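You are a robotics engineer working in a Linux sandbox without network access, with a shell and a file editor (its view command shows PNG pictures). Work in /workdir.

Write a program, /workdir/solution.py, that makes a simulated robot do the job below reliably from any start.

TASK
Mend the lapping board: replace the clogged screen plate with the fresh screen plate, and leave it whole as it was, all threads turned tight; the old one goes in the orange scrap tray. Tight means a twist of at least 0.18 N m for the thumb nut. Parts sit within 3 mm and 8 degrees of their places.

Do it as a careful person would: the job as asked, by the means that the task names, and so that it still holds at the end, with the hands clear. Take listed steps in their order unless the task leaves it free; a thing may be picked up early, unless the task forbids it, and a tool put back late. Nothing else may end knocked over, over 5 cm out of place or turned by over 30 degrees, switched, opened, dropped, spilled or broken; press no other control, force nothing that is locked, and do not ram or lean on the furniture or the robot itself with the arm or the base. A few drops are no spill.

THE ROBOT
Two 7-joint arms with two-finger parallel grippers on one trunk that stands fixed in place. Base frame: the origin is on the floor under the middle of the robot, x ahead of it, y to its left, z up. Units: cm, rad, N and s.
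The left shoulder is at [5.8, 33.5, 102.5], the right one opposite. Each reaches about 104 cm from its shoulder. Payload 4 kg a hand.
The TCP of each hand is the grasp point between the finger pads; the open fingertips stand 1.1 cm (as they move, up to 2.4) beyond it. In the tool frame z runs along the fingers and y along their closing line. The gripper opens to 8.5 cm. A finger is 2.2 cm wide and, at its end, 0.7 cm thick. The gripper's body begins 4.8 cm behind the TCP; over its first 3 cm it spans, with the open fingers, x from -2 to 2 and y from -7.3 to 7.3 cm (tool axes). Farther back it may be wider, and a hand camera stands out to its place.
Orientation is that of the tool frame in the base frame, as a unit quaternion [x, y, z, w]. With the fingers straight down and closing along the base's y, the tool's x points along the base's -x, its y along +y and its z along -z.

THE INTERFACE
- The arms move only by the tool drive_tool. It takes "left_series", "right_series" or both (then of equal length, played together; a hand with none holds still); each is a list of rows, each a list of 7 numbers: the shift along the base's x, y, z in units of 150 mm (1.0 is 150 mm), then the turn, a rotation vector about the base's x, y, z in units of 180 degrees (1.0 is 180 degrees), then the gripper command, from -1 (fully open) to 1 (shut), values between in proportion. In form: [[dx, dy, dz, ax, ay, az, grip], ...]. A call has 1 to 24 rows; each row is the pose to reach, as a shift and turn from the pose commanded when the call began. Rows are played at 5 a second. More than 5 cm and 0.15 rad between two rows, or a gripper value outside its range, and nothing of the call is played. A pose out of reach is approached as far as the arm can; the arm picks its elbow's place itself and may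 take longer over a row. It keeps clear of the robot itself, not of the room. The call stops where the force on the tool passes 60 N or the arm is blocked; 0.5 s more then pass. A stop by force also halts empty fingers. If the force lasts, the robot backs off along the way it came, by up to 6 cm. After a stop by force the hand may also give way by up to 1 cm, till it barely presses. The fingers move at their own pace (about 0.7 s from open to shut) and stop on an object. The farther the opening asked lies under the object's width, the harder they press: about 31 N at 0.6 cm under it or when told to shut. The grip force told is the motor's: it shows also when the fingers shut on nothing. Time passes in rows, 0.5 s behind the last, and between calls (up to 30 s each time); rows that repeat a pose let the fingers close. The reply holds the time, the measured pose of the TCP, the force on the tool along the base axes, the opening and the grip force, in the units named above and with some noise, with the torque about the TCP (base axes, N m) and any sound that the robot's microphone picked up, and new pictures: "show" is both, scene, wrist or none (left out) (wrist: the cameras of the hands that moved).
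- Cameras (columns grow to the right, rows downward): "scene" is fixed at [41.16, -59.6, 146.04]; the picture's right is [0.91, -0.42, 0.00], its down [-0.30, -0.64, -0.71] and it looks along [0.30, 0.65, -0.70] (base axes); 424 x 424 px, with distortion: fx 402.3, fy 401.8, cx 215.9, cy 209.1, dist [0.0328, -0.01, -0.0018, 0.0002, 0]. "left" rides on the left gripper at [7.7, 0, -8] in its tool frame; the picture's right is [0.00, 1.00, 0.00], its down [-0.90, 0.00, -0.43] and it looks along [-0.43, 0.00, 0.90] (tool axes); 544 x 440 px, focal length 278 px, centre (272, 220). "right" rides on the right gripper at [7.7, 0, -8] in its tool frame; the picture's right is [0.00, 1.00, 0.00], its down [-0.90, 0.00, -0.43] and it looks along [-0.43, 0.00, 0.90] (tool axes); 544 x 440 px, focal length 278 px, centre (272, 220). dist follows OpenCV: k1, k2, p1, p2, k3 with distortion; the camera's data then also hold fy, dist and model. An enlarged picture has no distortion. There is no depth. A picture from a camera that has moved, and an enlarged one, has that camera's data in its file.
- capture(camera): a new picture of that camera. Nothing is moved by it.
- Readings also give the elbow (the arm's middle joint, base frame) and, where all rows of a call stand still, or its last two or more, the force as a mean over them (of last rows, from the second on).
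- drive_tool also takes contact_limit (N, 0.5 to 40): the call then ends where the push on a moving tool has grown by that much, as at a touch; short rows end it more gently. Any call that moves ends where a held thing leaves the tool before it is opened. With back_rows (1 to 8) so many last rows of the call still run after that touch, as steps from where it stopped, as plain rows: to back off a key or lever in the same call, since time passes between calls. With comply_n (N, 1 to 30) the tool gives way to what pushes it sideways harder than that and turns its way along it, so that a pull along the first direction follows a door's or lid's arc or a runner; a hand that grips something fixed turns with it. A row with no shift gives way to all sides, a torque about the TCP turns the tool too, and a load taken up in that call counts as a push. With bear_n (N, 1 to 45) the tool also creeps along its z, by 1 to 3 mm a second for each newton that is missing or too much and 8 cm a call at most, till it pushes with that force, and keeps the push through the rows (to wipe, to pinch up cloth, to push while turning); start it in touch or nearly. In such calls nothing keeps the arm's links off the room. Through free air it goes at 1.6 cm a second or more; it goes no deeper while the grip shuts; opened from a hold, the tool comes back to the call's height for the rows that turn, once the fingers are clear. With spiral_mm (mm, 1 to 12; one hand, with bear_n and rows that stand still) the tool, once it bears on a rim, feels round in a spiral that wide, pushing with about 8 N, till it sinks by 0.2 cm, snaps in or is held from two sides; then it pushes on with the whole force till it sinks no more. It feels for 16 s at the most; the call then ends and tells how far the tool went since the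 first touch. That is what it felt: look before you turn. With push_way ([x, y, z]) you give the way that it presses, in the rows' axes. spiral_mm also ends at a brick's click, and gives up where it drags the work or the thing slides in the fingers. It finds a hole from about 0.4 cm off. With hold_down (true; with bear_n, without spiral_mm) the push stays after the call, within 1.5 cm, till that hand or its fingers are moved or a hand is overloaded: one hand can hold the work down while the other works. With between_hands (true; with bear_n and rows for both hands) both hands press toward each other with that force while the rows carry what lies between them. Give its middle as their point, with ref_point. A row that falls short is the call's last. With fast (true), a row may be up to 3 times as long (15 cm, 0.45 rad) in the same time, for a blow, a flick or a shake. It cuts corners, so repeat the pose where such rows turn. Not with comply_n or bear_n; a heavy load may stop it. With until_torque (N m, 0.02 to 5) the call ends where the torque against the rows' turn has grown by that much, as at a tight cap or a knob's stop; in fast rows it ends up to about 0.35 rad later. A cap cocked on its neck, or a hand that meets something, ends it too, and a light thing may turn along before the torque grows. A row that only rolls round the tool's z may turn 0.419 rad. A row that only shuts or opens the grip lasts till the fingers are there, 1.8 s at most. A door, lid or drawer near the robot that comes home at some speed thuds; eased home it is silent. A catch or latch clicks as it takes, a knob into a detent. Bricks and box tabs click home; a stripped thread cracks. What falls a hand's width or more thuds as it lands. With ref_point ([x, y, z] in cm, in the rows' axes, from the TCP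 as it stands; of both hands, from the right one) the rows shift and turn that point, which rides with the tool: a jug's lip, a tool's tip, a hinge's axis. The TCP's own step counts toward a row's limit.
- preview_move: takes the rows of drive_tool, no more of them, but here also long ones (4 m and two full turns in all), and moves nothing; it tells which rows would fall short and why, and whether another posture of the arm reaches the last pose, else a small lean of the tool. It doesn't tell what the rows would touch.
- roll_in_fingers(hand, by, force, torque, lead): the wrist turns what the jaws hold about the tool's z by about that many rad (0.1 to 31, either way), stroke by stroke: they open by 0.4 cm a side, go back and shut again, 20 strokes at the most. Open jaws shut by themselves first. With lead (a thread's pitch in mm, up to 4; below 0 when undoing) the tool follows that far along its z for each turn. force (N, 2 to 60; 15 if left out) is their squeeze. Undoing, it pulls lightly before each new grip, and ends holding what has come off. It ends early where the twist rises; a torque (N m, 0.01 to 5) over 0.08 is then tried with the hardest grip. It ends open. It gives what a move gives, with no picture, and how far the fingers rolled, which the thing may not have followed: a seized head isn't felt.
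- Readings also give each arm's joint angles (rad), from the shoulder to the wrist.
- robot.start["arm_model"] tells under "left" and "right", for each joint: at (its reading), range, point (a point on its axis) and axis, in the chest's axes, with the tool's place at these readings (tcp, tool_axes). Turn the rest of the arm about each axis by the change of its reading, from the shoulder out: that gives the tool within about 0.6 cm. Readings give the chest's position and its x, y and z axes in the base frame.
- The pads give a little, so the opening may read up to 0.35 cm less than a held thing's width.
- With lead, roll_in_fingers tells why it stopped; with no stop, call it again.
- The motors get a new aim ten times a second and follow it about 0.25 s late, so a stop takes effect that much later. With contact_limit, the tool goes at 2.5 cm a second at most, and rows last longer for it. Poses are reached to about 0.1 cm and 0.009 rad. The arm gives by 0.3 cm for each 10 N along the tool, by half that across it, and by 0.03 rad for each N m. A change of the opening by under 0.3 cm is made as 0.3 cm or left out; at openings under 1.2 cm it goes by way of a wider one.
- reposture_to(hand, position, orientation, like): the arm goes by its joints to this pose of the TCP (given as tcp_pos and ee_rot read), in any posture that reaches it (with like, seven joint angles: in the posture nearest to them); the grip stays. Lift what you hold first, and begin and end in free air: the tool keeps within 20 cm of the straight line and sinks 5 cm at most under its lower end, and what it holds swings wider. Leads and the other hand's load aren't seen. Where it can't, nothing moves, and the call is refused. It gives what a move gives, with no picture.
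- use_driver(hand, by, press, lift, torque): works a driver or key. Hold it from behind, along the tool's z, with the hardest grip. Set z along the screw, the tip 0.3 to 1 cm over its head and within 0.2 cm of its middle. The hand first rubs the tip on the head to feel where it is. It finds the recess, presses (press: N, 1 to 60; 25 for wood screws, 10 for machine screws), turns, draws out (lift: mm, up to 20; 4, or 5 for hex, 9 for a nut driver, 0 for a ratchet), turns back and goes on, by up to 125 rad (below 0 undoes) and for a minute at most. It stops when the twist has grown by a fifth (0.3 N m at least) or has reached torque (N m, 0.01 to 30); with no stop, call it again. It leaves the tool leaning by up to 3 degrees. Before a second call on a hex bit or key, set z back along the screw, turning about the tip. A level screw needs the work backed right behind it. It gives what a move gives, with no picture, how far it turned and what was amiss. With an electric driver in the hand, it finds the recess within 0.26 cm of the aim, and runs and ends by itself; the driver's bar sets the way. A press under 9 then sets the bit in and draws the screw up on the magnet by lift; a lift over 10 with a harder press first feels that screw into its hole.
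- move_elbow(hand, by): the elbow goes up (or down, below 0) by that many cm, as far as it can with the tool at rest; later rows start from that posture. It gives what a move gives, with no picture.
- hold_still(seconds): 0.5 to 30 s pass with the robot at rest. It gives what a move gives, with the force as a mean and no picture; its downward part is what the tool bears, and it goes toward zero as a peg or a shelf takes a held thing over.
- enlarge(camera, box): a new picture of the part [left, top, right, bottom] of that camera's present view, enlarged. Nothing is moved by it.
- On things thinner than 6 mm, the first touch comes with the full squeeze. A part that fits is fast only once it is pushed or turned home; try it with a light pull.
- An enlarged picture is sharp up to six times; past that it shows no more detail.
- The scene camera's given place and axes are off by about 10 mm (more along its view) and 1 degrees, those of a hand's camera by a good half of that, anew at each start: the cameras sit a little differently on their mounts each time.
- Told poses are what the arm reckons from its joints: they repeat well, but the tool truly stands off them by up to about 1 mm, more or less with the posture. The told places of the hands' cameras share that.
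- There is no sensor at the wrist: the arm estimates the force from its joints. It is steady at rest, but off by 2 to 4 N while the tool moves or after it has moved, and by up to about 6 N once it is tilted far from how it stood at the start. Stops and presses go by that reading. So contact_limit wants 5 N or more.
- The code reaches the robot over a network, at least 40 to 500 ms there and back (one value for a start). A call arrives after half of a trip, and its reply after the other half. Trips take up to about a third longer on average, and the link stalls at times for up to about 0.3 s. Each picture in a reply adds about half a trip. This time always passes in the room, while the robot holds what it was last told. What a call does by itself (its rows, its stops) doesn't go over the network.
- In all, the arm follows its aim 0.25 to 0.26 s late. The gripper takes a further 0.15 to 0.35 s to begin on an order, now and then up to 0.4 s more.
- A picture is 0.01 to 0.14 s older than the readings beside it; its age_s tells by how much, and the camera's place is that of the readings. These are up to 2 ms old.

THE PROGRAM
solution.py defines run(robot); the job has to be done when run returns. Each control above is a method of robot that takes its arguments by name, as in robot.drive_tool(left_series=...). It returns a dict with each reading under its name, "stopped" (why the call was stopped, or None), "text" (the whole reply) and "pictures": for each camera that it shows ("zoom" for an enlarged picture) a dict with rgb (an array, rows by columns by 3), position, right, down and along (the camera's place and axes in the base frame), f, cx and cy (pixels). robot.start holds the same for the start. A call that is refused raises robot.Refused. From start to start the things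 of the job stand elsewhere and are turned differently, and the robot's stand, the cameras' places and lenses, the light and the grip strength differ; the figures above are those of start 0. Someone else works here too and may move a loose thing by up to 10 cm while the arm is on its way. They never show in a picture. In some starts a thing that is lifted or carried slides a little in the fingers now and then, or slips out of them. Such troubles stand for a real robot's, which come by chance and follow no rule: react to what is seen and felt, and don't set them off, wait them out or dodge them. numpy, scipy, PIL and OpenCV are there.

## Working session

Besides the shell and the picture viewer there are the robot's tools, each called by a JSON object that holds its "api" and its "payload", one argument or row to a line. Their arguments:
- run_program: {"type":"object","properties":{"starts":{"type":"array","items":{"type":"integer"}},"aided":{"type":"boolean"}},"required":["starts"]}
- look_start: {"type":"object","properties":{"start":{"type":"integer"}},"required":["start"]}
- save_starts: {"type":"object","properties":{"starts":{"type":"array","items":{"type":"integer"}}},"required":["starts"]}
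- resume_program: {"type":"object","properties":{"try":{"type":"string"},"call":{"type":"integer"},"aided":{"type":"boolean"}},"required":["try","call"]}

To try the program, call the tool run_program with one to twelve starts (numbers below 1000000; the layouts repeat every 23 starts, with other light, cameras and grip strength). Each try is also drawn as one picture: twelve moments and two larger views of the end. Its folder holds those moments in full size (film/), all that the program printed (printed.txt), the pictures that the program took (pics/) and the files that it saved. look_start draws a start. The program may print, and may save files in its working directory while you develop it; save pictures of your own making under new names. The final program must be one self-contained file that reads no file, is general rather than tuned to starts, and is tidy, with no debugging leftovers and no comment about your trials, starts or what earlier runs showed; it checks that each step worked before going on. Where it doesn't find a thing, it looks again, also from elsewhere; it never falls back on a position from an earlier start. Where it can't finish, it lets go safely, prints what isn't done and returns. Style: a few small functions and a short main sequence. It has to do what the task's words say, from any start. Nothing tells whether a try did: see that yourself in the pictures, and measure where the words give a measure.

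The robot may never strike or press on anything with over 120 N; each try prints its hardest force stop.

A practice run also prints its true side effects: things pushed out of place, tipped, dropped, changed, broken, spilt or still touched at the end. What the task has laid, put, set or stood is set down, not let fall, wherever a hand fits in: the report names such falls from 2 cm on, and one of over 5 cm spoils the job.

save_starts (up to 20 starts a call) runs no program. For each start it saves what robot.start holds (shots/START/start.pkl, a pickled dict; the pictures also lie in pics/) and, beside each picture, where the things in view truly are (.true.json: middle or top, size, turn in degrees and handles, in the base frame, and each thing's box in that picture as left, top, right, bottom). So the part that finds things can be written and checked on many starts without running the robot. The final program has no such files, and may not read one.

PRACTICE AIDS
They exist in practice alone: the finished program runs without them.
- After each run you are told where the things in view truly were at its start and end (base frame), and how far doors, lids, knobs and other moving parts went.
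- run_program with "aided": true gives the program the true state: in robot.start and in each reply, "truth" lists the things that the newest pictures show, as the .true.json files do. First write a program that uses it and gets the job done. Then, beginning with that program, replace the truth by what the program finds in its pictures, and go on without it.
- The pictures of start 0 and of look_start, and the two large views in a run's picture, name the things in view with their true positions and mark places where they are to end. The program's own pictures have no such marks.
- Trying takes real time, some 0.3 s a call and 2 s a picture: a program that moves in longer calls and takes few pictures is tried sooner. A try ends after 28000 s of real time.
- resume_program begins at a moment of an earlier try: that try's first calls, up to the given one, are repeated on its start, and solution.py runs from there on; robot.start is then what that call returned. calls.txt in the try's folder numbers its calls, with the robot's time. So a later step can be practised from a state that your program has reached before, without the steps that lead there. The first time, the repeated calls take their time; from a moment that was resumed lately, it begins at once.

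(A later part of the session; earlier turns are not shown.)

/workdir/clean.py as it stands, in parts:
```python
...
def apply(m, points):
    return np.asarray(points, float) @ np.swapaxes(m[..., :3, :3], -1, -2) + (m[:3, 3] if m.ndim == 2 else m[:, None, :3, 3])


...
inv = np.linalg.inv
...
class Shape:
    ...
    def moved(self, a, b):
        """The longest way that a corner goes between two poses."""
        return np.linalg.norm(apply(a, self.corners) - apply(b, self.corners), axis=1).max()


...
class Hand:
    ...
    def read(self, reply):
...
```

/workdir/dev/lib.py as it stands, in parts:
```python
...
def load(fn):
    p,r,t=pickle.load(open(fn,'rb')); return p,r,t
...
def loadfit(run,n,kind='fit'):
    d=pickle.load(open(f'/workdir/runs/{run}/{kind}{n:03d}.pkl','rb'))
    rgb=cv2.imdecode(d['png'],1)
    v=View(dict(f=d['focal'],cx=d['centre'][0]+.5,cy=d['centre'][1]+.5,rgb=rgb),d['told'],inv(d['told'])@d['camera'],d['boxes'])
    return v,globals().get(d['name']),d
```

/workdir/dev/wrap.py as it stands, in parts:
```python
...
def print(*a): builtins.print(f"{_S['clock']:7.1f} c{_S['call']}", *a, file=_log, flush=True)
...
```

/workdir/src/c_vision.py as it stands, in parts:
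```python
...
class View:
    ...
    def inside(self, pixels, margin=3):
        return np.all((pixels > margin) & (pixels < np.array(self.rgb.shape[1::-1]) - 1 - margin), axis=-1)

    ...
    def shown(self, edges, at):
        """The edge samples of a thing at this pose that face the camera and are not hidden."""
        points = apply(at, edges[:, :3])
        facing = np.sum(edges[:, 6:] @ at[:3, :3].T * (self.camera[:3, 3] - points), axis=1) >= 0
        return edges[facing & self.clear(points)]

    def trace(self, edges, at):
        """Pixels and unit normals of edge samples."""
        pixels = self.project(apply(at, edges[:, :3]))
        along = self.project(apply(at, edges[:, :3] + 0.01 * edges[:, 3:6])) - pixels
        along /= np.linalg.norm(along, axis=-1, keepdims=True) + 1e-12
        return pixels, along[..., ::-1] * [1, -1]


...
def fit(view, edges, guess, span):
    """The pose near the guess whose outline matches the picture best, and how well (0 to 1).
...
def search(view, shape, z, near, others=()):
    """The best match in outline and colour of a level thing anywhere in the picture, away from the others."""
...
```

```bash
cd /workdir && python3 - <<'E'
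import pickle, json, numpy as np
for i in range(40):
    s=pickle.load(open(f'shots/{i}/start.pkl','rb'))
    print(i, np.round(s['left_joint angles'],2), np.round(s['left_tcp_pos'],0), np.round(s['right_joint angles'],2), np.round(s['right_tcp_pos'],0), s['chest position'])
E
```

```text
0 [-0.32  0.52 -0.9   1.5   0.41  1.32  2.53] [ 50.  22. 101.] [-0.01  0.35 -0.68  1.48  0.22  1.39  2.46] [ 44. -14. 106.] [-0.02, 0.0, 102.48]
1 [-0.46  0.35 -1.14  1.53  0.32  1.47  2.44] [ 42.  19. 108.] [-0.18  0.3  -0.8   1.48  0.22  1.45  2.52] [ 43. -17. 108.] [-0.01, -0.0, 102.48]
2 [ 2.36 -0.77  1.38  1.52  0.77  1.75  2.26] [ 46.  28. 108.] [ 0.06  0.31 -0.56  1.4   0.16  1.48  2.53] [ 44. -14. 109.] [0.01, 0.01, 102.46]
3 [-0.33  0.42 -0.74  1.58  0.29  1.26  2.68] [ 48.  25. 101.] [-0.18  0.56 -0.83  1.4   0.41  1.36  2.48] [ 51. -18. 101.] [0.01, -0.01, 102.48]
4 [-0.61  0.69 -1.34  1.32  0.67  1.62  2.51] [ 52.  30. 106.] [ 0.28  0.39 -0.4   1.38  0.15  1.4   2.47] [ 45.  -9. 105.] [0.0, 0.01, 102.49]
5 [-0.42  0.09  0.27  1.68 -0.03  1.37 -2.45] [ 34.  54. 107.] [-0.44  0.54 -1.04  1.54  0.48  1.33  2.49] [ 49. -24. 101.] [0.0, -0.0, 102.48]
6 [-0.18  0.4  -0.52  1.6   0.21  1.2   2.75] [49. 25. 99.] [-0.15  0.33 -0.78  1.54  0.23  1.38  2.49] [ 43. -16. 106.] [0.01, 0.01, 102.48]
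7 [-0.63  0.55 -1.07  1.55  0.49  1.33  2.65] [ 50.  31. 101.] [ 0.59  0.28 -0.19  1.52  0.06  1.35  2.36] [ 37.  -5. 105.] [0.01, -0.01, 102.49]
8 [-0.55  0.46 -1.04  1.58  0.41  1.34  2.6 ] [ 47.  27. 102.] [-0.23  0.58 -0.89  1.45  0.46  1.33  2.45] [ 51. -19. 100.] [-0.0, -0.0, 102.48]
9 [ 0.11  0.35 -0.52  1.49  0.17  1.35  2.49] [ 44.  13. 105.] [-0.68  0.6  -1.4   1.5   0.59  1.53  2.43] [ 47. -28. 106.] [-0.01, -0.01, 102.49]
10 [-0.34  0.41  0.45  1.3  -0.18  1.47 -2.37] [ 45.  60. 107.] [-0.49  0.53 -1.14  1.45  0.48  1.46  2.49] [ 49. -24. 105.] [0.02, 0.0, 102.48]
11 [ 2.37 -0.77  1.38  1.5   0.77  1.76  2.26] [ 47.  28. 108.] [-0.04  0.58 -0.7   1.38  0.37  1.32  2.47] [ 52. -15.  99.] [-0.0, 0.02, 102.49]
12 [-0.37  0.41 -0.85  1.41  0.31  1.46  2.67] [ 48.  25. 107.] [-0.04  0.35 -0.71  1.45  0.22  1.43  2.47] [ 44. -14. 107.] [-0.02, -0.01, 102.48]
13 [-0.91  0.44 -1.39  1.52  0.44  1.54  2.67] [ 44.  32. 109.] [ 0.22  0.62 -0.49  1.14  0.28  1.44  2.47] [ 54.  -8. 102.] [0.0, 0.01, 102.49]
14 [-0.11  0.53 -0.7   1.43  0.34  1.3   2.53] [ 51.  18. 100.] [-0.57  0.58 -1.22  1.56  0.55  1.39  2.44] [ 48. -25. 102.] [-0.01, -0.01, 102.48]
15 [-0.17  0.39 -0.54  1.55  0.21  1.25  2.74] [ 49.  24. 101.] [-0.35  0.58 -1.02  1.49  0.5   1.35  2.44] [ 50. -21. 100.] [-0.0, 0.0, 102.47]
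16 [-0.37  0.44 -0.8   1.6   0.33  1.24  2.65] [ 48.  25. 100.] [-0.15  0.52 -0.79  1.33  0.37  1.44  2.52] [ 51. -18. 104.] [-0.02, -0.01, 102.47]
17 [-0.41  0.35 -1.12  1.46  0.31  1.52  2.44] [ 42.  19. 110.] [-0.17  0.56 -0.83  1.41  0.41  1.35  2.47] [ 51. -18. 101.] [0.0, -0.02, 102.48]
18 [-0.13  0.35 -0.44  1.54  0.15  1.29  2.81] [ 48.  25. 103.] [-0.42  0.58 -1.09  1.5   0.52  1.38  2.44] [ 49. -23. 101.] [0.0, -0.0, 102.49]
19 [-0.76  0.11  0.04  1.73 -0.    1.3  -2.35] [ 31.  58. 105.] [ 0.02  0.37 -0.67  1.47  0.23  1.38  2.44] [ 44. -13. 105.] [0.02, 0.0, 102.46]
20 [ 0.14  0.58 -0.52  1.25  0.28  1.38  2.5 ] [ 53.  11. 101.] [ 0.73  0.43  1.21  1.62 -0.41  1.38 -2.61] [ 47. -37. 103.] [-0.0, -0.02, 102.48]
21 [-0.6   0.32 -1.23  1.56  0.31  1.48  2.49] [ 41.  22. 109.] [-0.29  0.55 -0.93  1.45  0.44  1.36  2.48] [ 50. -21. 102.] [-0.0, -0.01, 102.46]
22 [-0.31  0.53 -0.93  1.45  0.42  1.37  2.5 ] [ 50.  21. 102.] [-0.04  0.34 -0.7   1.47  0.22  1.4   2.47] [ 44. -14. 106.] [-0.02, 0.01, 102.48]
23 [-0.55  0.41 -1.02  1.49  0.35  1.44  2.66] [ 47.  27. 106.] [-0.38  0.59 -1.04  1.52  0.52  1.34  2.43] [ 50. -22. 100.] [-0.0, 0.0, 102.47]
24 [-0.31  0.5  -0.88  1.47  0.38  1.36  2.55] [ 50.  22. 102.] [-0.12  0.32 -0.77  1.46  0.22  1.45  2.49] [ 43. -16. 108.] [-0.01, -0.01, 102.48]
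25 [-0.56  0.42 -1.04  1.49  0.37  1.44  2.65] [ 47.  27. 106.] [ 0.26  0.34 -0.38  1.3   0.12  1.52  2.52] [ 45. -11. 110.] [-0.01, 0.01, 102.49]
26 [-0.1   0.47 -0.64  1.36  0.28  1.4   2.6 ] [ 51.  19. 104.] [-0.48  0.54 -1.15  1.44  0.49  1.47  2.48] [ 49. -24. 105.] [-0.0, -0.01, 102.49]
27 [-0.13  0.35 -0.48  1.44  0.16  1.4   2.79] [ 49.  24. 106.] [ 0.28  0.37 -0.4   1.3   0.14  1.5   2.48] [ 45. -10. 109.] [-0.01, -0.01, 102.48]
28 [-0.02  0.52 -0.59  1.39  0.29  1.32  2.56] [ 52.  17. 101.] [-0.38  0.57 -1.09  1.41  0.51  1.46  2.44] [ 50. -22. 104.] [0.01, -0.01, 102.49]
29 [-0.2   0.16 -0.61  1.57  0.09  1.44  2.73] [ 41.  22. 109.] [ 0.13  0.39 -0.58  1.41  0.21  1.41  2.43] [ 45. -11. 106.] [0.01, 0.0, 102.48]
30 [ 0.47  0.53  0.88  1.42 -0.41  1.39 -2.72] [ 54.  36. 102.] [ 0.07  0.6  -0.62  1.27  0.34  1.38  2.46] [ 53. -12. 101.] [0.01, -0.0, 102.49]
31 [-0.44  0.56 -1.16  1.4   0.51  1.5   2.45] [ 49.  23. 106.] [-0.11  0.56 -0.8   1.32  0.39  1.42  2.48] [ 52. -17. 103.] [0.02, 0.01, 102.48]
32 [ 0.05  0.5  -0.48  1.39  0.23  1.31  2.61] [ 52.  17. 101.] [-0.74  0.68 -1.48  1.61  0.68  1.48  2.35] [ 46. -29. 102.] [-0.0, -0.0, 102.48]
33 [ 0.26  0.36 -0.41  1.32  0.14  1.48  2.48] [ 45.  10. 108.] [-0.68  0.53 -1.34  1.44  0.52  1.57  2.51] [ 47. -28. 108.] [0.0, 0.0, 102.48]
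34 [-0.63  0.52 -1.07  1.4   0.45  1.48  2.72] [ 50.  32. 106.] [-0.16  0.32 -0.78  1.52  0.22  1.4   2.5 ] [ 43. -17. 107.] [-0.01, -0.02, 102.49]
35 [-0.49  0.73 -1.26  1.42  0.7   1.48  2.39] [ 53.  25. 101.] [-0.22  0.56 -0.89  1.4   0.44  1.38  2.47] [ 51. -19. 102.] [-0.01, 0.0, 102.49]
36 [ 0.    0.57  0.75  1.31 -0.39  1.4  -2.41] [ 53.  54. 101.] [ 0.67  0.3  -0.11  1.48  0.03  1.37  2.37] [ 37.  -4. 106.] [-0.02, 0.0, 102.49]
37 [-0.52  0.41  0.32  1.35 -0.13  1.4  -2.29] [ 41.  65. 105.] [-0.16  0.31 -0.79  1.51  0.22  1.41  2.5 ] [ 43. -17. 107.] [-0.0, -0.01, 102.47]
38 [-0.02  0.24 -0.53  1.5   0.12  1.44  2.63] [ 42.  18. 108.] [-0.15  0.31 -0.78  1.52  0.22  1.4   2.51] [ 43. -17. 106.] [0.0, -0.02, 102.5]
39 [-0.25  0.5  -0.86  1.37  0.37  1.44  2.55] [ 50.  20. 105.] [-0.42  0.68 -1.1   1.42  0.6   1.4   2.46] [ 53. -24. 100.] [-0.01, -0.0, 102.49]
```

```bash
cd /workdir && grep -h "out of reach" runs/01[4-7]*/log.txt | sed 's/^ *[0-9.]* c[0-9]* *//' | sed 's/row [0-9]*//g; s/short by.*//' | sort | uniq -c; grep -c "out of reach" runs/01[4-7]*/log.txt
```

```text
      6 TEXT ['left hand out of reach, approached as far as the arm can:  (: joint 1 at its end (1 is at the shoulder); 
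      2 TEXT ['left hand out of reach, approached as far as the arm can:  (: joint 6, 7 at its end (1 is at the shoulder); 
runs/014_start0/log.txt:0
runs/014_start1/log.txt:0
runs/015_start0/log.txt:0
runs/015_start8/log.txt:2
runs/016_start8/log.txt:0
runs/017_start71/log.txt:6
runs/017_start73/log.txt:0
runs/017_start75/log.txt:0
runs/017_start79/log.txt:0
runs/017_start82/log.txt:0
runs/017_start84/log.txt:0
runs/017_start85/log.txt:0
runs/017_start86/log.txt:0
runs/017_start88/log.txt:0
runs/017_start90/log.txt:0
```

```bash
cd /workdir && grep -n -E "LOOK_FOR|search|Trying" runs/017_start82/log.txt | sed -n 13,60p | cut -c1-200; cat dev/sf.py dev/lib.py; grep -B3 "joint 6, 7" runs/015_start8/log.txt | cut -c1-250
```

```text
151:  512.5 c210 Trying again: the clogged screen plate lies amiss in the fingers.
159:  529.1 c221 Trying again: the clogged screen plate lies amiss in the fingers.
167:  545.5 c232 Trying again: the clogged screen plate lies amiss in the fingers.
175:  561.7 c243 Trying again: the clogged screen plate lies amiss in the fingers.
183:  578.4 c254 Trying again: the clogged screen plate lies amiss in the fingers.
312: 1040.3 c477 Trying again: the fingers have not got the thumb nut.
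317: 1044.7 c481 LOOK_FOR ['left', 'thumb nut']
318: 1046.8 c483   search13 NUT 0.18 [59.68, -9.44, 75.5] [8.3, 0.0, 0.0] 0.7s
319: 1046.8 c483   search14 NUT 0.19 [60.16, -8.6, 76.7] [8.3, 0.0, 0.0] 0.7s
320: 1046.8 c483 Trying again: the thumb nut was not where it was expected.
324: 1062.5 c491 Trying again: the fingers have not got the thumb nut.
330: 1076.7 c500 Trying again: the fingers have not got the thumb nut.
336: 1092.1 c510 Trying again: the fingers have not got the thumb nut.
342: 1108.2 c520 Trying again: the fingers have not got the thumb nut.
348: 1123.6 c530 Trying again: the fingers have not got the thumb nut.
# sf.py run n n n ... : show fits (yellow: guess, cyan: result)
import sys; exec(open('/workdir/dev/lib.py').read())
ims=[]; run=None
for a in sys.argv[1:]:
    if '_' in a: run=a; continue
    v,s,d=loadfit(run,int(a.lstrip('s')),'search' if a[0]=='s' else 'fit')
    im=None
    if 'guess' in d: im=draw(v,s.edges,d['guess'],col=(255,255,0))
    im=draw(v,s.edges,d['at'],im=im) if d['at'] is not None else v.rgb.copy()
    cv2.putText(im,f"{run} {a} {d['score']:.2f}",(4,14),0,0.45,(255,0,255),1); ims.append(im)
sheet(ims,min(len(ims),3))
import glob,pickle,json
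for f in sorted(glob.glob('/workdir/src/[a-c]_*.py')): exec(compile(open(f).read(),f,'exec'))
def load(fn):
    p,r,t=pickle.load(open(fn,'rb')); return p,r,t
def draw(view,edges,at,scale=1,col=(0,255,255),im=None):
    if im is None: im=cv2.resize(view.rgb,None,fx=scale,fy=scale,interpolation=cv2.INTER_CUBIC)
    px,_=view.trace(view.shown(edges,at),at)
    for u,v in px:
        if abs(u)<2000 and abs(v)<2000: cv2.circle(im,(int(((u+.5)*scale-.5)*16),int(((v+.5)*scale-.5)*16)),12,col,-1,cv2.LINE_AA,4)
    return im
def sheet(ims,cols,fn='/workdir/m.png'):
    h=max(i.shape[0] for i in ims); w=max(i.shape[1] for i in ims)
    M=np.zeros((h*((len(ims)+cols-1)//cols),w*cols,3),np.uint8)
    for k,i in enumerate(ims): M[k//cols*h:k//cols*h+i.shape[0],k%cols*w:k%cols*w+i.shape[1]]=i
    cv2.imwrite(fn,M[...,::-1])
def things(t,name):
    t=t['things'] if isinstance(t,dict) else t
    return [x for x in t if x['name']==name]
def loadfit(run,n,kind='fit'):
    d=pickle.load(open(f'/workdir/runs/{run}/{kind}{n:03d}.pkl','rb'))
    rgb=cv2.imdecode(d['png'],1)
    v=View(dict(f=d['focal'],cx=d['centre'][0]+.5,cy=d['centre'][1]+.5,rgb=rgb),d['told'],inv(d['told'])@d['camera'],d['boxes'])
    return v,globals().get(d['name']),d
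  301.9 c81    TEXT ['fingers rolled: 3.997', 'strokes: 2']
  301.9 c82 NOTE torque 1.0 | true [59.5, 16.4, 80.5] yaw -117.0 tilt 0 yaw 338.3 T [-0.11, -0.01, 0.16] w 4.25 0.0
  301.9 c82 The board is mended.
  308.4 c85    TEXT ['left hand out of reach, approached as far as the arm can: row 8 (row 8: joint 6, 7 at its end (1 is at the shoulder); short by 0.4 cm and 0.052 rad)']
  309.4 c86    TEXT ['left hand out of reach, approached as far as the arm can: row 1 (row 1: joint 6, 7 at its end (1 is at the shoulder); short by 1.0 cm and 0.105 rad)']
```

```bash
cd /workdir && cat dev/moves.py; python3 dev/moves.py runs/017_start84 "nylon collar" | tail -30; tail -75 runs/017_start84/log.txt | grep -v stroke | cut -c1-210
```

```text
# moves.py run name : true places of the named thing through the saved fits
import sys,glob,pickle,re
run,name=sys.argv[1],sys.argv[2]
when={int(m.group(2)):m.group(1) for m in re.finditer(r'^\s*([\d.]+ c\d+)\s+fit(\d+)',open(f'/workdir/runs/{run}/log.txt').read(),re.M)}
known=[]
for f in sorted(glob.glob(f'/workdir/runs/{run}/fit*.pkl')):
    t=pickle.load(open(f,'rb'))['truth'] or []
    for x in t:
        if x['name']==name and 'centre' in x and not any(sum(abs(a-b) for a,b in zip(x['centre'],k))<0.35 for k in known[-2:]):
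            known.append(x['centre']); n=int(f[-7:-4]); print(when.get(n),n,x['centre'],x['yaw'],x['tilt'])
  858.5 c369   -> left [56.57, 6.46, 76.52] [150.1, 0.0, 0.1] w 2.08 gf 38.6 stretch 57.7
  866.1 c372   fit88 BOARD 0.78 [66.98, 9.91, 75.2] [-108.3, 0.0, 0.0] d=[-0.01, 0.06, 0.0] [0.0, 0.0, -0.0] | true [66.9, 9.7, 77.5] yaw -108.0 tilt 0
  866.1 c373   fit89 STUD 0.94 [63.8, 0.36, 81.0] [-18.3, 0.0, 0.0] d=[-0.02, -0.06, 0.0] [0.0, 0.0, -0.0] 
  869.0 c375   fit90 COLLAR 0.76 [63.76, 0.36, 82.96] [-18.2, -1.6, 0.1] d=[-0.09, 0.0, -0.12] [-0.0, -1.7, -0.0] | true [63.8, 0.2, 82.7] yaw -108.0 tilt 0
  877.0 c379    stop left [63.8, 0.4, 81.51] F [0.1, 0.2, 2.1] w 2.08 stopped in row 11 (left hand): contact
  877.0 c379 LET_GO []
  878.4 c380   -> [63.8, 0.4, 81.5] [161.8, -0.1, -0.1]
  881.5 c383   fit91 BOARD 0.76 [66.95, 9.92, 75.2] [-108.3, 0.0, 0.0] d=[-0.06, -0.01, 0.0] [0.0, 0.0, -0.0] | true [66.9, 9.7, 77.5] yaw -108.0 tilt 0
  881.5 c384   fit92 COLLAR 0.80 [63.77, 0.44, 79.8] [-18.3, 0.0, 0.0] d=[-0.04, 0.0, 0.0] [0.0, 0.0, 0.0] | true [63.7, 0.3, 79.4] yaw -108.0 tilt 0
  881.5 c384 MOUNT ['thumb nut', 0.65]
  885.2 c386   fit93 NUT 0.78 [60.0, 20.01, 75.5] [157.5, 0.0, 0.0] d=[-0.02, -0.04, 0.0] [0.0, 0.0, 0.0] | true [60.0, 19.9, 74.7] yaw 49.0 tilt 0
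  896.0 c390 TAKE ['thumb nut', '[0.02, 0.0, -1.02] [0.0, 0.0, 0.0]']
  896.0 c391   fit94 NUT 0.64 [59.96, 20.05, 75.44] [157.4, 0.5, 0.0] d=[0.04, 0.01, -0.06] [0.0, 0.5, 0.0] | true [60.0, 19.9, 74.8] yaw 49.0 tilt 0
  896.0 c391   -> left [60.02, 20.03, 76.52] [157.4, 0.0, 0.0] w 2.81 gf 39.2 stretch 56.1
  903.3 c394   fit95 BOARD 0.94 [66.9, 9.88, 75.2] [-108.3, 0.0, 0.0] d=[0.06, -0.03, 0.0] [0.0, 0.0, -0.0] | true [66.9, 9.7, 77.5] yaw -108.0 tilt 0
  903.3 c395   fit96 STUD 0.96 [70.02, 19.35, 81.0] [-18.3, 0.0, 0.0] d=[-0.02, -0.03, 0.0] [0.0, 0.0, 0.0] 
  906.2 c397   fit97 NUT 0.65 [69.96, 19.33, 83.74] [161.6, 0.2, 0.0] d=[0.05, 0.0, -0.07] [-0.0, 0.2, 0.0] | true [70.0, 19.2, 83.1] yaw 54.0 tilt 0
  910.7 c399    stop left [70.04, 19.36, 82.88] F [-0.4, -0.2, 1.5] w 2.81 stopped in row 7 (left hand): contact
  910.7 c399 LET_GO []
  912.3 c400   -> [70.04, 19.36, 82.88] [162.1, 0.0, 0.0]
  915.4 c403   fit98 BOARD 0.93 [66.92, 9.89, 75.2] [-108.4, 0.0, 0.0] d=[-0.05, 0.03, 0.0] [0.0, 0.0, -0.0] | true [66.9, 9.7, 77.5] yaw -108.0 tilt 0
  915.4 c404   fit99 NUT 0.75 [70.03, 19.36, 81.82] [-18.4, 0.0, 0.0] d=[-0.03, -0.03, 0.52] [0.0, 0.0, -0.0] | true [70.0, 19.2, 81.1] yaw 54.0 tilt 0
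  915.4 c404 TIGHTEN ['thumb nut']
  918.1 c406   fit100 BOARD 0.86 [66.9, 9.91, 75.2] [-108.3, 0.0, 0.0] d=[-0.01, -0.03, 0.0] [0.0, 0.0, 0.0] | true [66.9, 9.7, 77.5] yaw -108.0 tilt 0
  918.1 c407   fit101 NUT 0.75 [70.02, 19.37, 81.78] [-18.3, 0.0, 0.0] d=[-0.02, -0.04, 0.48] [0.0, 0.0, -0.0] | true [70.0, 19.2, 81.1] yaw 54.0 tilt 0
 1040.5 c420    stop left [70.01, 19.39, 82.19] F [-0.4, 0.1, -0.2] w 4.32 the twist at the wrist rose to the torque asked for
 1052.4 c421    stop left [70.01, 19.38, 82.19] F [0.0, -1.2, 1.2] w 4.22 the twist at the wrist rose to the torque asked for
 1057.1 c424   fit102 BOARD 0.85 [66.88, 9.88, 75.2] [-108.3, 0.0, 0.0] d=[0.03, -0.02, 0.0] [0.0, 0.0, 0.0] | true [66.9, 9.7, 77.5] yaw -108.0 tilt 0
 1057.1 c425   fit103 NUT 0.70 [70.01, 19.26, 81.23] [-18.3, 0.0, 0.0] d=[0.04, -0.11, -0.07] [0.0, 0.0, -0.0] | true [70.0, 19.2, 80.5] yaw 34.0 tilt 0
 1057.1 c425 MOUNT ['thumb nut', 0.65]
 1061.4 c427   fit104 NUT 0.79 [57.05, -6.92, 75.5] [172.5, 0.0, 0.0] d=[-0.01, -0.01, 0.0] [0.0, 0.0, -0.0] | true [57.0, -7.1, 74.7] yaw 14.0 tilt 0
 1073.2 c432 TAKE ['thumb nut', '[0.01, 0.0, -1.03] [0.0, 0.0, 0.0]']
 1073.2 c433   fit105 NUT 0.66 [57.04, -6.89, 75.46] [172.7, 0.2, 0.2] d=[0.01, 0.01, -0.04] [-0.0, 0.3, 0.0] | true [57.0, -7.0, 74.8] yaw 14.0 tilt 0
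 1073.2 c433   -> left [57.06, -6.88, 76.53] [172.7, -0.1, 0.2] w 2.84 gf 38.5 stretch 65.4
 1080.8 c436   fit106 BOARD 0.77 [66.99, 9.87, 75.2] [-108.4, 0.0, 0.0] d=[-0.03, 0.11, 0.0] [0.0, 0.0, -0.1] | true [66.9, 9.7, 77.5] yaw -108.0 tilt 0
 1080.8 c437   fit107 STUD 0.93 [63.8, 0.35, 81.0] [-18.4, 0.0, 0.0] d=[-0.02, -0.04, 0.0] [0.0, 0.0, 0.0] 
 1083.7 c439   fit108 NUT 0.68 [63.78, 0.26, 83.75] [161.9, 0.2, -0.2] d=[0.02, 0.01, -0.05] [0.0, 0.1, 0.0] | true [63.7, 0.1, 83.1] yaw 3.0 tilt 1
 1092.5 c444    stop left [63.85, 0.35, 82.91] F [-0.7, -0.7, 0.5] w 2.84 stopped in row 7 (left hand): contact
 1092.5 c444 LET_GO []
 1093.9 c445   -> [63.85, 0.35, 82.91] [161.7, 0.1, 0.3]
 1097.0 c448   fit109 BOARD 0.79 [67.0, 9.88, 75.2] [-108.3, 0.0, 0.0] d=[-0.05, 0.02, 0.0] [0.0, 0.0, 0.1] | true [66.9, 9.7, 77.5] yaw -108.0 tilt 0
 1097.0 c449   fit110 NUT 0.74 [63.82, 0.35, 81.8] [-18.3, 0.0, 0.0] d=[-0.03, -0.05, 0.5] [0.0, 0.0, 0.0] | true [63.8, 0.2, 81.1] yaw 2.0 tilt 0
 1097.0 c449 TIGHTEN ['thumb nut']
 1100.0 c451   fit111 BOARD 0.83 [66.98, 9.86, 75.2] [-108.3, 0.0, 0.0] d=[0.03, -0.01, 0.0] [0.0, 0.0, -0.0] | true [66.9, 9.7, 77.5] yaw -108.0 tilt 0
 1100.0 c452   fit112 NUT 0.75 [63.79, 0.33, 81.78] [-18.3, 0.0, 0.0] d=[-0.03, -0.05, 0.48] [0.0, 0.0, -0.0] | true [63.8, 0.2, 81.1] yaw 2.0 tilt 0
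 1228.7 c469    stop left [63.83, 0.35, 82.14] F [-1.6, 0.1, 0.0] w 4.32 the twist at the wrist rose to the torque asked for
 1240.9 c470    stop left [63.82, 0.38, 82.15] F [-0.3, 0.2, -0.1] w 4.19 the twist at the wrist rose to the torque asked for
 1245.0 c473   fit113 BOARD 0.82 [66.96, 9.91, 75.2] [-108.2, 0.0, 0.0] d=[-0.04, -0.04, 0.0] [0.0, 0.0, 0.1] | true [66.9, 9.7, 77.5] yaw -108.0 tilt 0
 1245.0 c474   fit114 NUT 0.71 [63.8, 0.37, 81.2] [-18.2, 0.0, 0.0] d=[-0.01, -0.06, -0.1] [0.0, 0.0, -0.0] | true [63.8, 0.2, 80.5] yaw 2.0 tilt 0
 1245.0 c474 The board is mended.
 1251.4 c476 ENDTraceback (most recent call last):
  File "/workdir/dev/moves.py", line 4, in <module>
    when={int(m.group(2)):m.group(1) for m in re.finditer(r'^\s*([\d.]+ c\d+)\s+fit(\d+)',open(f'/workdir/runs/{run}/log.txt').read(),re.M)}
                                                                                          ~~~~^^^^^^^^^^^^^^^^^^^^^^^^^^^^^^^^
FileNotFoundError: [Errno 2] No such file or directory: '/workdir/runs/runs/017_start84/log.txt'
```

```bash
cd /workdir && python3 dev/moves.py 017_start84 "nylon collar" | tail -12; python3 dev/sf.py 017_start84 92 106 107 110 112 114 && cp m.png m1.png; python3 dev/sf.py 017_start82 s13; cp m.png m2.png
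```

```text
449.7 c153 30 [58.1, 12.3, 74.4] -75.0 0
449.7 c153 30 [56.5, 6.3, 74.4] -119.0 0
829.0 c350 81 [63.5, 21.5, 85.5] -71.0 1
831.9 c353 83 [70.0, 19.2, 82.7] -71.0 0
831.9 c353 83 [56.5, 6.3, 74.4] -119.0 0
845.8 c362 84 [70.0, 19.2, 79.4] -71.0 0
866.1 c372 88 [57.0, 2.5, 85.4] -108.0 0
869.0 c375 90 [63.8, 0.2, 82.7] -108.0 0
881.5 c383 91 [70.0, 19.2, 79.4] -71.0 0
881.5 c383 91 [63.7, 0.3, 79.4] -108.0 0
1057.1 c424 102 [60.4, 9.7, 74.4] -75.0 0
1057.1 c425 103 [70.0, 19.2, 79.4] -71.0 0
```

View /workdir/m1.png

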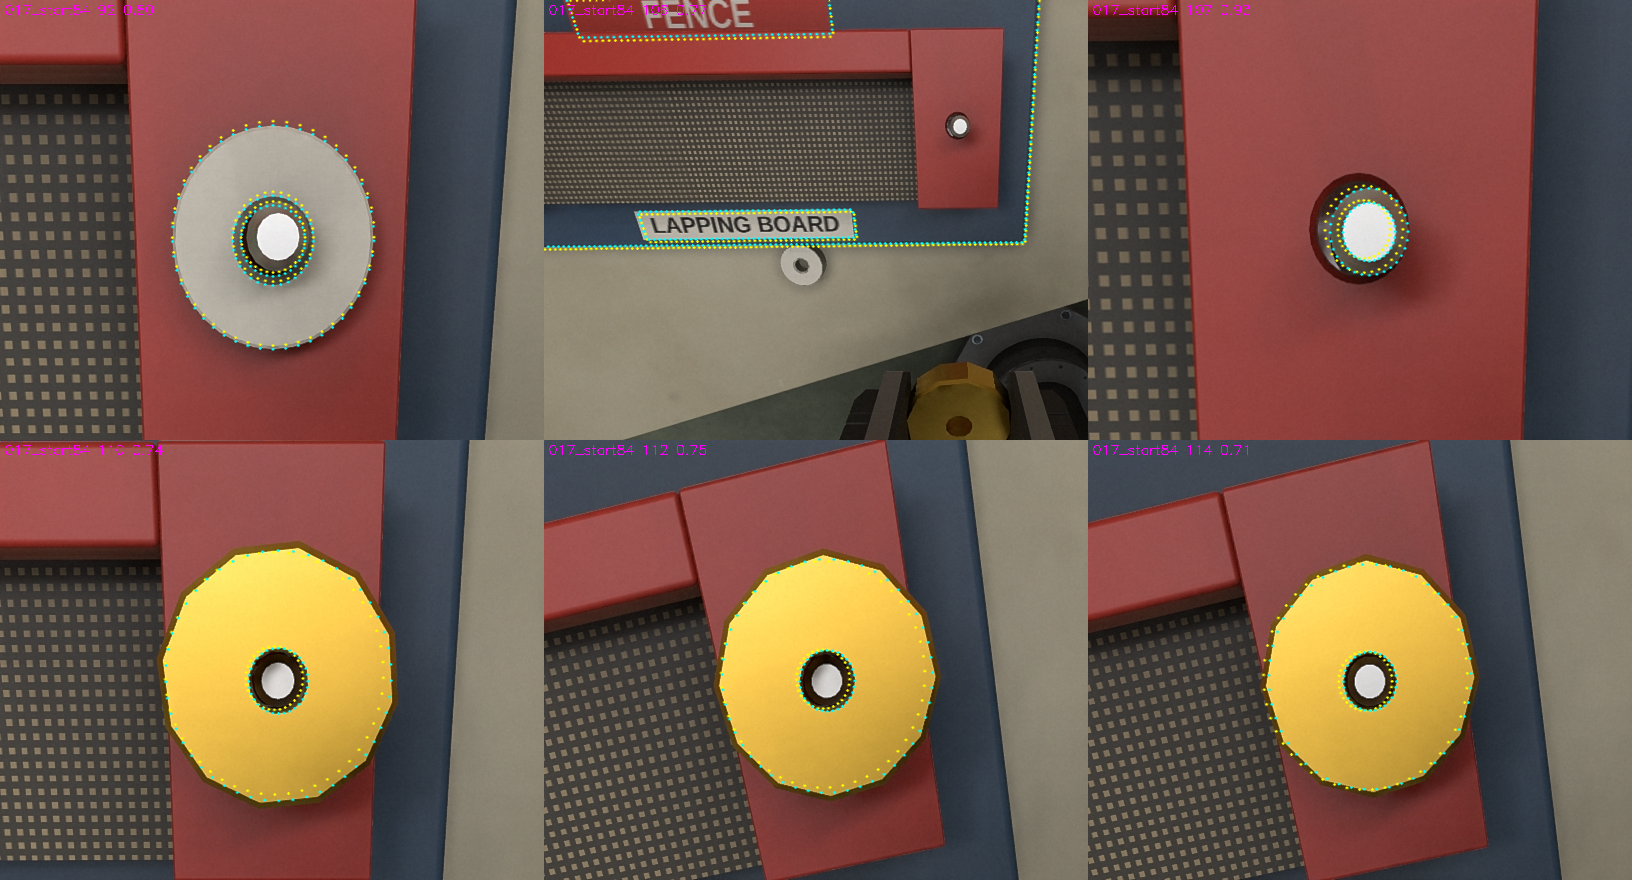

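View /workdir/m2.png

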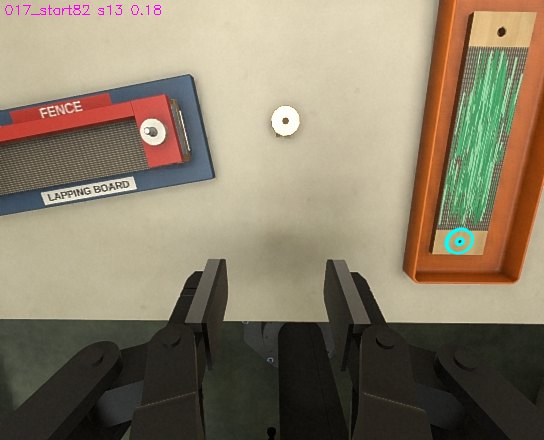

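```bash
cd /workdir
cat > dev/inhand.py <<'E'
exec(open('/workdir/dev/lib.py').read())
import re,os,collections
def across(v,s,a,b):
    e=v.shown(s.edges,a); e=e[v.inside(v.trace(e,a)[0])]
    p,q=(apply(inv(v.camera)@x,e[:,:3]) for x in (a,b))
    return np.median(np.linalg.norm(np.cross(p,q),axis=1)/np.linalg.norm(p,axis=1))
def normal(v,s,a,b):
    e=v.shown(s.edges,a); e=e[v.inside(v.trace(e,a)[0])]
    pa,n=v.trace(e,a); pb,_=v.trace(e,b)
    depth=apply(inv(v.camera)@a,e[:,:3])[:,2]
    return np.sqrt(np.mean((np.sum((pa-pb)*n,1)*depth/v.focal)**2))
def allpts(v,s,a,b):
    p,q=(apply(inv(v.camera)@x,s.edges[:,:3]) for x in (a,b))
    return np.median(np.linalg.norm(np.cross(p,q),axis=1)/np.linalg.norm(p,axis=1))
T=collections.defaultdict(list);S=collections.defaultdict(list)
for run in sorted(glob.glob('/workdir/runs/01[47]_*')):
    run=os.path.basename(run); ref=None; take=False
    for l in open(f'/workdir/runs/{run}/log.txt'):
        if ' TAKE ' in l: take=True
        m=re.search(r' fit(\d+) ',l)
        if not m: continue
        d=pickle.load(open(f'/workdir/runs/{run}/fit{int(m.group(1)):03d}.pkl','rb'))
        if abs(d['span'][1]-0.1)>1e-6: continue
        v,s,d=loadfit(run,int(m.group(1)))
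        if take:
            take=False; bias=inv(d['at'])@d['guess']
            T[d['name']].append((round(allpts(v,s,d['at'],d['guess']),2),round(across(v,s,d['at'],d['guess']),2),round(s.moved(d['at'],d['guess']),2),round(d['score'],2),run[4:],m.group(1)))
        else:
            a=d['at']@bias
            S[d['name']].append((round(allpts(v,s,a,d['guess']),3),round(across(v,s,a,d['guess']),3),round(normal(v,s,a,d['guess']),3),round(s.moved(a,d['guess']),2),round(d['score'],2),run[4:],m.group(1)))
for nm,D in (('TAKE',T),('STUDY',S)):
  for k,v in D.items():
    print(nm,k,len(v),'median',np.median([x[1] for x in v]),'minscore',min(x[-3] for x in v))
    for x in sorted(v,key=lambda x:-x[1])[:(4 if nm=='TAKE' else 6)]: print('   ',*x)
E
python3 dev/inhand.py
```

```text
TAKE NUT 44 median 0.025 minscore 0.19
    0.69 0.71 0.79 0.19 start71 16
    0.14 0.14 0.16 0.61 start88 23
    0.13 0.13 0.17 0.66 start79 26
    0.06 0.07 0.17 0.66 start1 101
TAKE COLLAR 51 median 0.03 minscore 0.23
    0.94 0.94 1.02 0.23 start71 32
    0.91 0.92 0.96 0.24 start71 24
    0.91 0.91 1.01 0.25 start71 28
    0.87 0.88 0.95 0.25 start71 22
TAKE FENCE 22 median 0.07 minscore 0.78
    0.18 0.16 0.28 0.85 start88 33
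    0.16 0.14 0.38 0.89 start88 77
    0.12 0.1 0.25 0.89 start0 29
    0.13 0.1 0.5 0.82 start73 77
TAKE CLAMP 44 median 0.04 minscore 0.59
    0.13 0.13 0.2 0.71 start0 67
    0.09 0.09 0.27 0.69 start0 37
    0.08 0.09 0.31 0.63 start84 38
    0.08 0.08 0.28 0.7 start0 33
TAKE OLD_PLATE 16 median 0.07 minscore 0.69
    0.15 0.12 0.35 0.78 start90 51
    0.23 0.11 0.41 0.71 start75 48
    0.21 0.11 0.86 0.84 start82 51
    0.09 0.1 0.16 0.75 start1 45
TAKE FRESH_PLATE 12 median 0.06 minscore 0.75
    0.09 0.09 0.24 0.85 start88 57
    0.09 0.08 0.2 0.85 start88 54
    0.06 0.07 0.16 0.82 start79 57
    0.08 0.07 0.23 0.75 start85 57
STUDY CLAMP 39 median 0.019 minscore 0.62
    0.059 0.065 0.049 0.49 0.73 start0 61
    0.043 0.047 0.032 0.2 0.66 start79 47
    0.044 0.043 0.038 0.3 0.74 start0 55
    0.041 0.043 0.029 0.24 0.7 start84 39
    0.04 0.043 0.031 0.1 0.66 start85 73
    0.04 0.043 0.031 0.08 0.73 start88 39
STUDY COLLAR 38 median 0.0045000000000000005 minscore 0.62
    0.032 0.031 0.024 0.06 0.62 start84 19
    0.029 0.03 0.029 0.11 0.67 start85 22
    0.033 0.028 0.03 0.25 0.76 start0 81
    0.026 0.028 0.025 0.12 0.69 start75 19
    0.026 0.025 0.028 0.38 0.72 start1 85
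    0.021 0.018 0.022 0.1 0.75 start75 83
STUDY FENCE 21 median 0.024 minscore 0.76
    0.121 0.083 0.084 0.36 0.78 start85 81
    0.096 0.064 0.029 0.16 0.86 start1 68
    0.139 0.062 0.029 0.29 0.86 start1 70
    0.18 0.06 0.043 0.49 0.85 start88 34
    0.072 0.039 0.034 0.21 0.89 start90 37
    0.067 0.038 0.037 0.27 0.89 start75 34
STUDY NUT 37 median 0.005 minscore 0.21
    0.432 0.463 0.382 0.7 0.21 start71 17
    0.38 0.387 0.399 2.07 0.35 start71 18
    0.024 0.024 0.018 0.05 0.69 start79 100
    0.026 0.022 0.017 0.14 0.68 start86 111
    0.021 0.021 0.014 0.04 0.68 start84 14
    0.021 0.021 0.014 0.02 0.7 start84 24
STUDY OLD_PLATE 9 median 0.042 minscore 0.72
    0.316 0.157 0.166 1.75 0.79 start90 53
    0.221 0.087 0.07 0.44 0.72 start75 50
    0.12 0.06 0.037 0.16 0.75 start73 53
    0.109 0.057 0.056 0.62 0.81 start85 53
    0.084 0.042 0.056 0.25 0.8 start79 53
    0.081 0.04 0.037 0.16 0.79 start88 50
STUDY FRESH_PLATE 9 median 0.01 minscore 0.79
    0.352 0.272 0.367 0.95 0.88 start90 59
    0.019 0.016 0.016 0.03 0.84 start84 56
    0.029 0.014 0.009 0.07 0.81 start79 59
    0.017 0.011 0.009 0.05 0.83 start86 59
    0.011 0.01 0.008 0.03 0.87 start73 59
    0.008 0.008 0.008 0.01 0.89 start82 61
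```

```bash
cd /workdir && grep -n -A32 "MOUNT \['guide fence'" runs/017_start85/log.txt | cut -c1-230 | head -60; python3 dev/sf.py 017_start85 79 81 017_start1 68 2>/dev/null || python3 dev/sf.py 017_start85 79 81 014_start1 68
```

```text
207:  727.5 c337 MOUNT ['guide fence', 0.0]
208-  736.9 c341   fit76 FENCE 0.76 [58.06, 10.18, 75.43] [-112.4, 0.1, 14.0] d=[-0.05, -0.04, 0.0] [-0.0, -0.0, 0.2] | true [58.4, 10.1, 74.5] yaw -112.0 tilt 14
209-  748.4 c347 TAKE ['guide fence', '[1.5, -2.2, -0.14] [0.0, -34.4, 0.0]']
210-  748.4 c348   fit77 FENCE 0.82 [57.97, 10.27, 76.0] [-112.6, -0.9, 0.0] d=[-0.06, -0.03, 0.03] [0.0, -0.5, -0.5] | true [58.1, 10.2, 74.9] yaw -112.0 tilt 0
211-  748.4 c348   -> right [60.45, 10.45, 76.93] [-112.1, 33.9, -0.0] w 1.2 gf 38.8 stretch 55.7
212-  757.1 c351   fit78 BOARD 0.77 [71.52, 6.64, 75.2] [-103.6, 0.0, 0.0] d=[0.08, 0.05, 0.0] [0.0, 0.0, -0.3] | true [71.5, 6.7, 77.5] yaw -103.0 tilt 0
213-  761.2 c353   fit79 FENCE 0.76 [71.6, 6.65, 84.19] [-104.1, -0.4, -0.2] d=[-0.06, -0.02, -0.07] [-0.0, -0.1, -0.3] | true [71.7, 6.6, 83.2] yaw -104.0 tilt 0
214-  761.2 c353 SLID guide fence hand-frame [0.06, 0.01, -0.07] [-0.0, 0.4, 0.2]
215-  769.1 c358    stop right [73.96, 7.23, 82.71] F [0.2, -0.9, 0.3] w 1.2 stopped in row 9 (right hand): contact
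216-  770.5 c359    stop right [73.98, 7.24, 82.59] F [0.0, -0.4, -0.6] w 1.2 stopped in row 3 (right hand): contact
217-  776.7 c364    stop right [74.01, 7.24, 82.75] F [0.3, 0.5, -0.8] w 1.2 stopped in row 3 (right hand): contact
218-  782.9 c369    stop right [73.93, 7.44, 82.61] F [-0.1, -2.3, 1.7] w 1.2 stopped in row 3 (right hand): contact
219-  784.1 c370    stop right [73.93, 7.46, 82.55] F [-1.1, -1.6, -0.9] w 1.2 stopped in row 3 (right hand): contact
220-  790.3 c375    stop right [74.01, 7.19, 82.67] F [-0.5, -0.3, 0.7] w 1.2 stopped in row 3 (right hand): contact
221-  797.4 c380    stop right [73.86, 7.43, 80.96] F [1.1, -0.6, 3.2] w 1.2 stopped in row 7 (right hand): contact
222-  798.7 c381    stop right [73.91, 7.4, 80.86] F [0.6, -1.6, 1.2] w 1.2 stopped in row 3 (right hand): contact
223-  804.8 c386    stop right [73.94, 7.39, 81.06] F [-2.7, -1.3, -0.4] w 1.2 stopped in row 3 (right hand): contact
224-  810.9 c391    stop right [73.82, 7.3, 81.22] F [0.3, -0.8, -0.5] w 1.2 stopped in row 3 (right hand): contact
225-  810.9 c391 Trying again: the guide fence stopped short of its place.
226:  810.9 c391 MOUNT ['guide fence', 0.0]
227-  817.6 c394   fit80 BOARD 0.75 [71.54, 6.6, 75.2] [-103.7, 0.0, 0.0] d=[0.04, 0.02, 0.0] [0.0, 0.0, -0.1] | true [71.5, 6.7, 77.5] yaw -103.0 tilt 0
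228-  821.8 c396   fit81 FENCE 0.78 [71.51, 6.58, 84.2] [-104.1, 0.9, -0.3] d=[-0.02, -0.03, 0.01] [-0.0, 1.2, -0.3] | true [71.6, 6.5, 83.2] yaw -104.0 tilt 2
229-  821.8 c396 SLID guide fence hand-frame [0.04, 0.0, 0.0] [-0.0, 1.7, 0.2]
230-  826.0 c398    stop right [74.0, 7.28, 82.72] F [1.1, -0.1, 2.2] w 1.2 stopped in row 9 (right hand): contact
231-  827.3 c399    stop right [74.04, 7.27, 82.63] F [0.7, -0.9, -0.8] w 1.2 stopped in row 3 (right hand): contact
232-  833.4 c404    stop right [74.02, 7.27, 82.76] F [-0.3, -1.1, -0.2] w 1.2 stopped in row 3 (right hand): contact
233-  836.1 c406    stop right [74.02, 7.42, 82.64] F [0.4, -0.6, 0.6] w 1.2 stopped in row 4 (right hand): contact
234-  837.3 c407    stop right [74.03, 7.39, 82.61] F [-0.4, -2.1, 1.6] w 1.2 stopped in row 3 (right hand): contact
235-  843.7 c412    stop right [74.16, 7.19, 82.68] F [-0.4, 0.3, 0.8] w 1.2 stopped in row 3 (right hand): contact
236-  851.3 c417    stop right [73.82, 7.42, 80.06] F [0.7, -0.3, 0.9] w 1.2 stopped in row 10 (right hand): contact
237-  851.3 c417 LET_GO []
238-  852.6 c418   -> [73.81, 7.43, 80.04] [-104.1, 32.1, 0.4]
239-  855.6 c421   fit82 BOARD 0.81 [71.37, 6.79, 75.2] [-103.3, 0.0, 0.0] d=[-0.14, -0.2, 0.0] [0.0, 0.0, 0.3] | true [71.5, 6.7, 77.5] yaw -103.0 tilt 0
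240-  855.6 c422   fit83 FENCE 0.78 [71.37, 6.74, 79.0] [-103.7, 0.0, 0.0] d=[0.04, 0.01, 0.0] [0.0, 0.0, -0.4] | true [71.5, 6.7, 78.0] yaw -104.0 tilt 0
241-  855.6 c422 MOUNT ['nylon collar', 0.0]
242-  863.7 c426   fit84 COLLAR 0.67 [59.57, 27.05, 74.8] [-7.3, 0.0, 0.0] d=[0.01, -0.02, 0.0] [0.0, 0.0, -0.0] | true [59.5, 27.1, 74.4] yaw -97.0 tilt 0
243-  871.8 c429 TAKE ['nylon collar', '[-0.0, 0.0, -1.71] [-180.0, 0.0, 0.0]']
244-  871.8 c430   fit85 COLLAR 0.69 [59.42, 27.1, 74.63] [-7.4, -1.8, -0.3] d=[-0.15, -0.0, -0.17] [0.0, -1.8, 0.0] | true [59.6, 27.1, 74.4] yaw -97.0 tilt 0
245-  871.8 c430   -> left [59.57, 27.09, 76.51] [172.5, 0.0, 0.3] w 2.08 gf 38.3 stretch 54.4
246-  879.2 c433   fit86 BOARD 0.79 [71.6, 6.7, 75.2] [-103.0, 0.0, 0.0] d=[0.03, 0.24, 0.0] [0.0, 0.0, 0.3] | true [71.5, 6.7, 77.5] yaw -103.0 tilt 0
247-  879.2 c434   fit87 STUD 0.80 [73.81, 16.45, 81.0] [-13.0, 0.0, 0.0] d=[-0.05, -0.0, 0.0] [0.0, 0.0, -0.0] 
248-  881.4 c436   fit88 COLLAR 0.69 [73.66, 16.4, 82.9] [-13.2, -2.1, 0.0] d=[-0.13, -0.0, -0.14] [0.0, -2.1, -0.0] | true [73.8, 16.4, 82.6] yaw -103.0 tilt 0
249-  890.0 c441    stop left [73.82, 16.52, 81.53] F [-1.2, 1.5, 0.7] w 2.08 stopped in row 11 (left hand): contact
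250-  890.0 c441 LET_GO []
251-  891.4 c442   -> [73.82, 16.52, 81.53] [166.8, 0.0, 0.0]
252-  894.2 c445   fit89 BOARD 0.74 [71.64, 6.72, 75.2] [-103.0, 0.0, 0.0] d=[-0.03, 0.08, 0.0] [0.0, 0.0, -0.0] | true [71.5, 6.7, 77.5] yaw -103.0 tilt 0
253-  894.2 c446   fit90 COLLAR 0.78 [73.83, 16.55, 79.8] [-13.0, 0.0, 0.0] d=[-0.09, 0.07, 0.0] [0.0, 0.0, -0.0] | true [73.8, 16.5, 79.4] yaw -103.0 tilt 0
254-  894.2 c446 MOUNT ['nylon collar', 0.0]
255-  897.5 c448   fit91 COLLAR 0.60 [68.05, -9.98, 74.8] [-14.7, 0.0, 0.0] d=[0.07, 0.08, 0.0] [0.0, 0.0, 0.0] | true [68.0, -10.0, 74.4] yaw -95.0 tilt 0
256-  906.8 c452 TAKE ['nylon collar', '[-0.09, 0.0, -1.93] [-180.0, 11.5, 0.0]']
257-  906.8 c453   fit92 COLLAR 0.62 [67.99, -10.02, 74.67] [-14.5, 1.0, 0.1] d=[-0.06, -0.0, -0.13] [-0.0, 1.1, 0.0] | true [68.0, -10.0, 74.4] yaw -95.0 tilt 0
258-  906.8 c453   -> left [67.59, -9.91, 76.67] [165.4, 11.6, -0.1] w 2.08 gf 38.8 stretch 69.9
```

View /workdir/m.png

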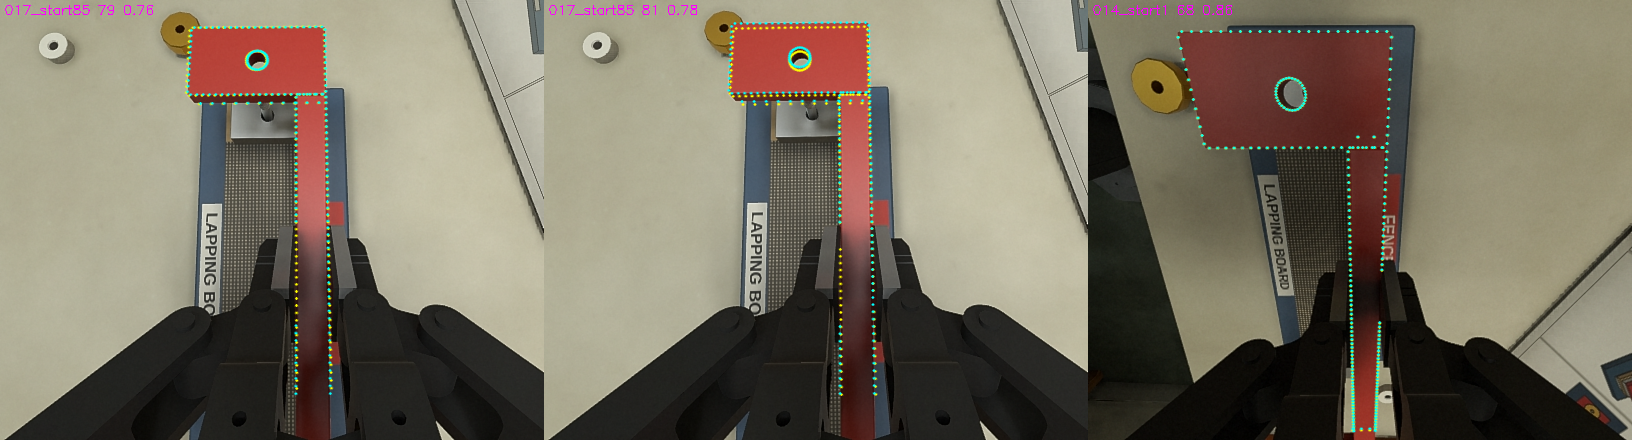

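```bash
cd /workdir && python3 - <<'E'
import re,glob
for run in sorted(glob.glob('runs/01[47]_*')):
    out=[];cur=None
    for l in open(run+'/log.txt'):
        m=re.search(r"MOUNT \['(\w+) (\w+)",l)
        if m: cur=[m.group(2)[:3],[]]; out.append(cur)
        elif 'TIGHTEN' in l or 'LET_GO' in l: cur=None
        elif cur and ' stop ' in l:
            p=eval(re.search(r'\[.*?\]',l).group(0))
            if not cur[1] or abs(p[0]-cur[1][-1][0])+abs(p[1]-cur[1][-1][1])>0.1: cur[1].append(p)
    print(run[5:],' '.join(f"{a}:{len(b)}" for a,b in out))
E
```

```text
014_start0 scr:0 cla:1 cla:1 cla:1 cla:0 cla:1 fen:0 col:1 col:0 col:0 nut:1 nut:1
014_start1 scr:0 cla:0 cla:0 fen:1 fen:1 fen:0 col:0 col:1 col:0 nut:1 nut:1
017_start71 
017_start73 scr:1 cla:1 cla:1 fen:1 col:1 col:1 nut:1 nut:1
017_start75 scr:1 cla:1 cla:3 fen:2 col:1 col:1 nut:1 nut:1
017_start79 scr:1 cla:1 cla:1 fen:1 col:1 col:1 nut:1 nut:1
017_start82 scr:1 cla:1 cla:1 fen:1 col:1 col:1 nut:1 nut:0 nut:0 nut:0 nut:0 nut:0 nut:0 nut:0
017_start84 scr:1 cla:1 cla:1 fen:1 col:1 col:1 nut:1 nut:1
017_start85 scr:1 cla:1 cla:1 fen:6 fen:4 col:1 col:1 nut:1 nut:1
017_start86 scr:1 cla:4 cla:1 fen:2 col:1 col:1 nut:1 nut:1
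017_start88 scr:1 scr:0 scr:1 cla:2 cla:3 fen:3 col:1 col:1 nut:1 nut:1
017_start90 scr:1 cla:3 cla:1 fen:1 col:1 col:1 nut:1 nut:1
```

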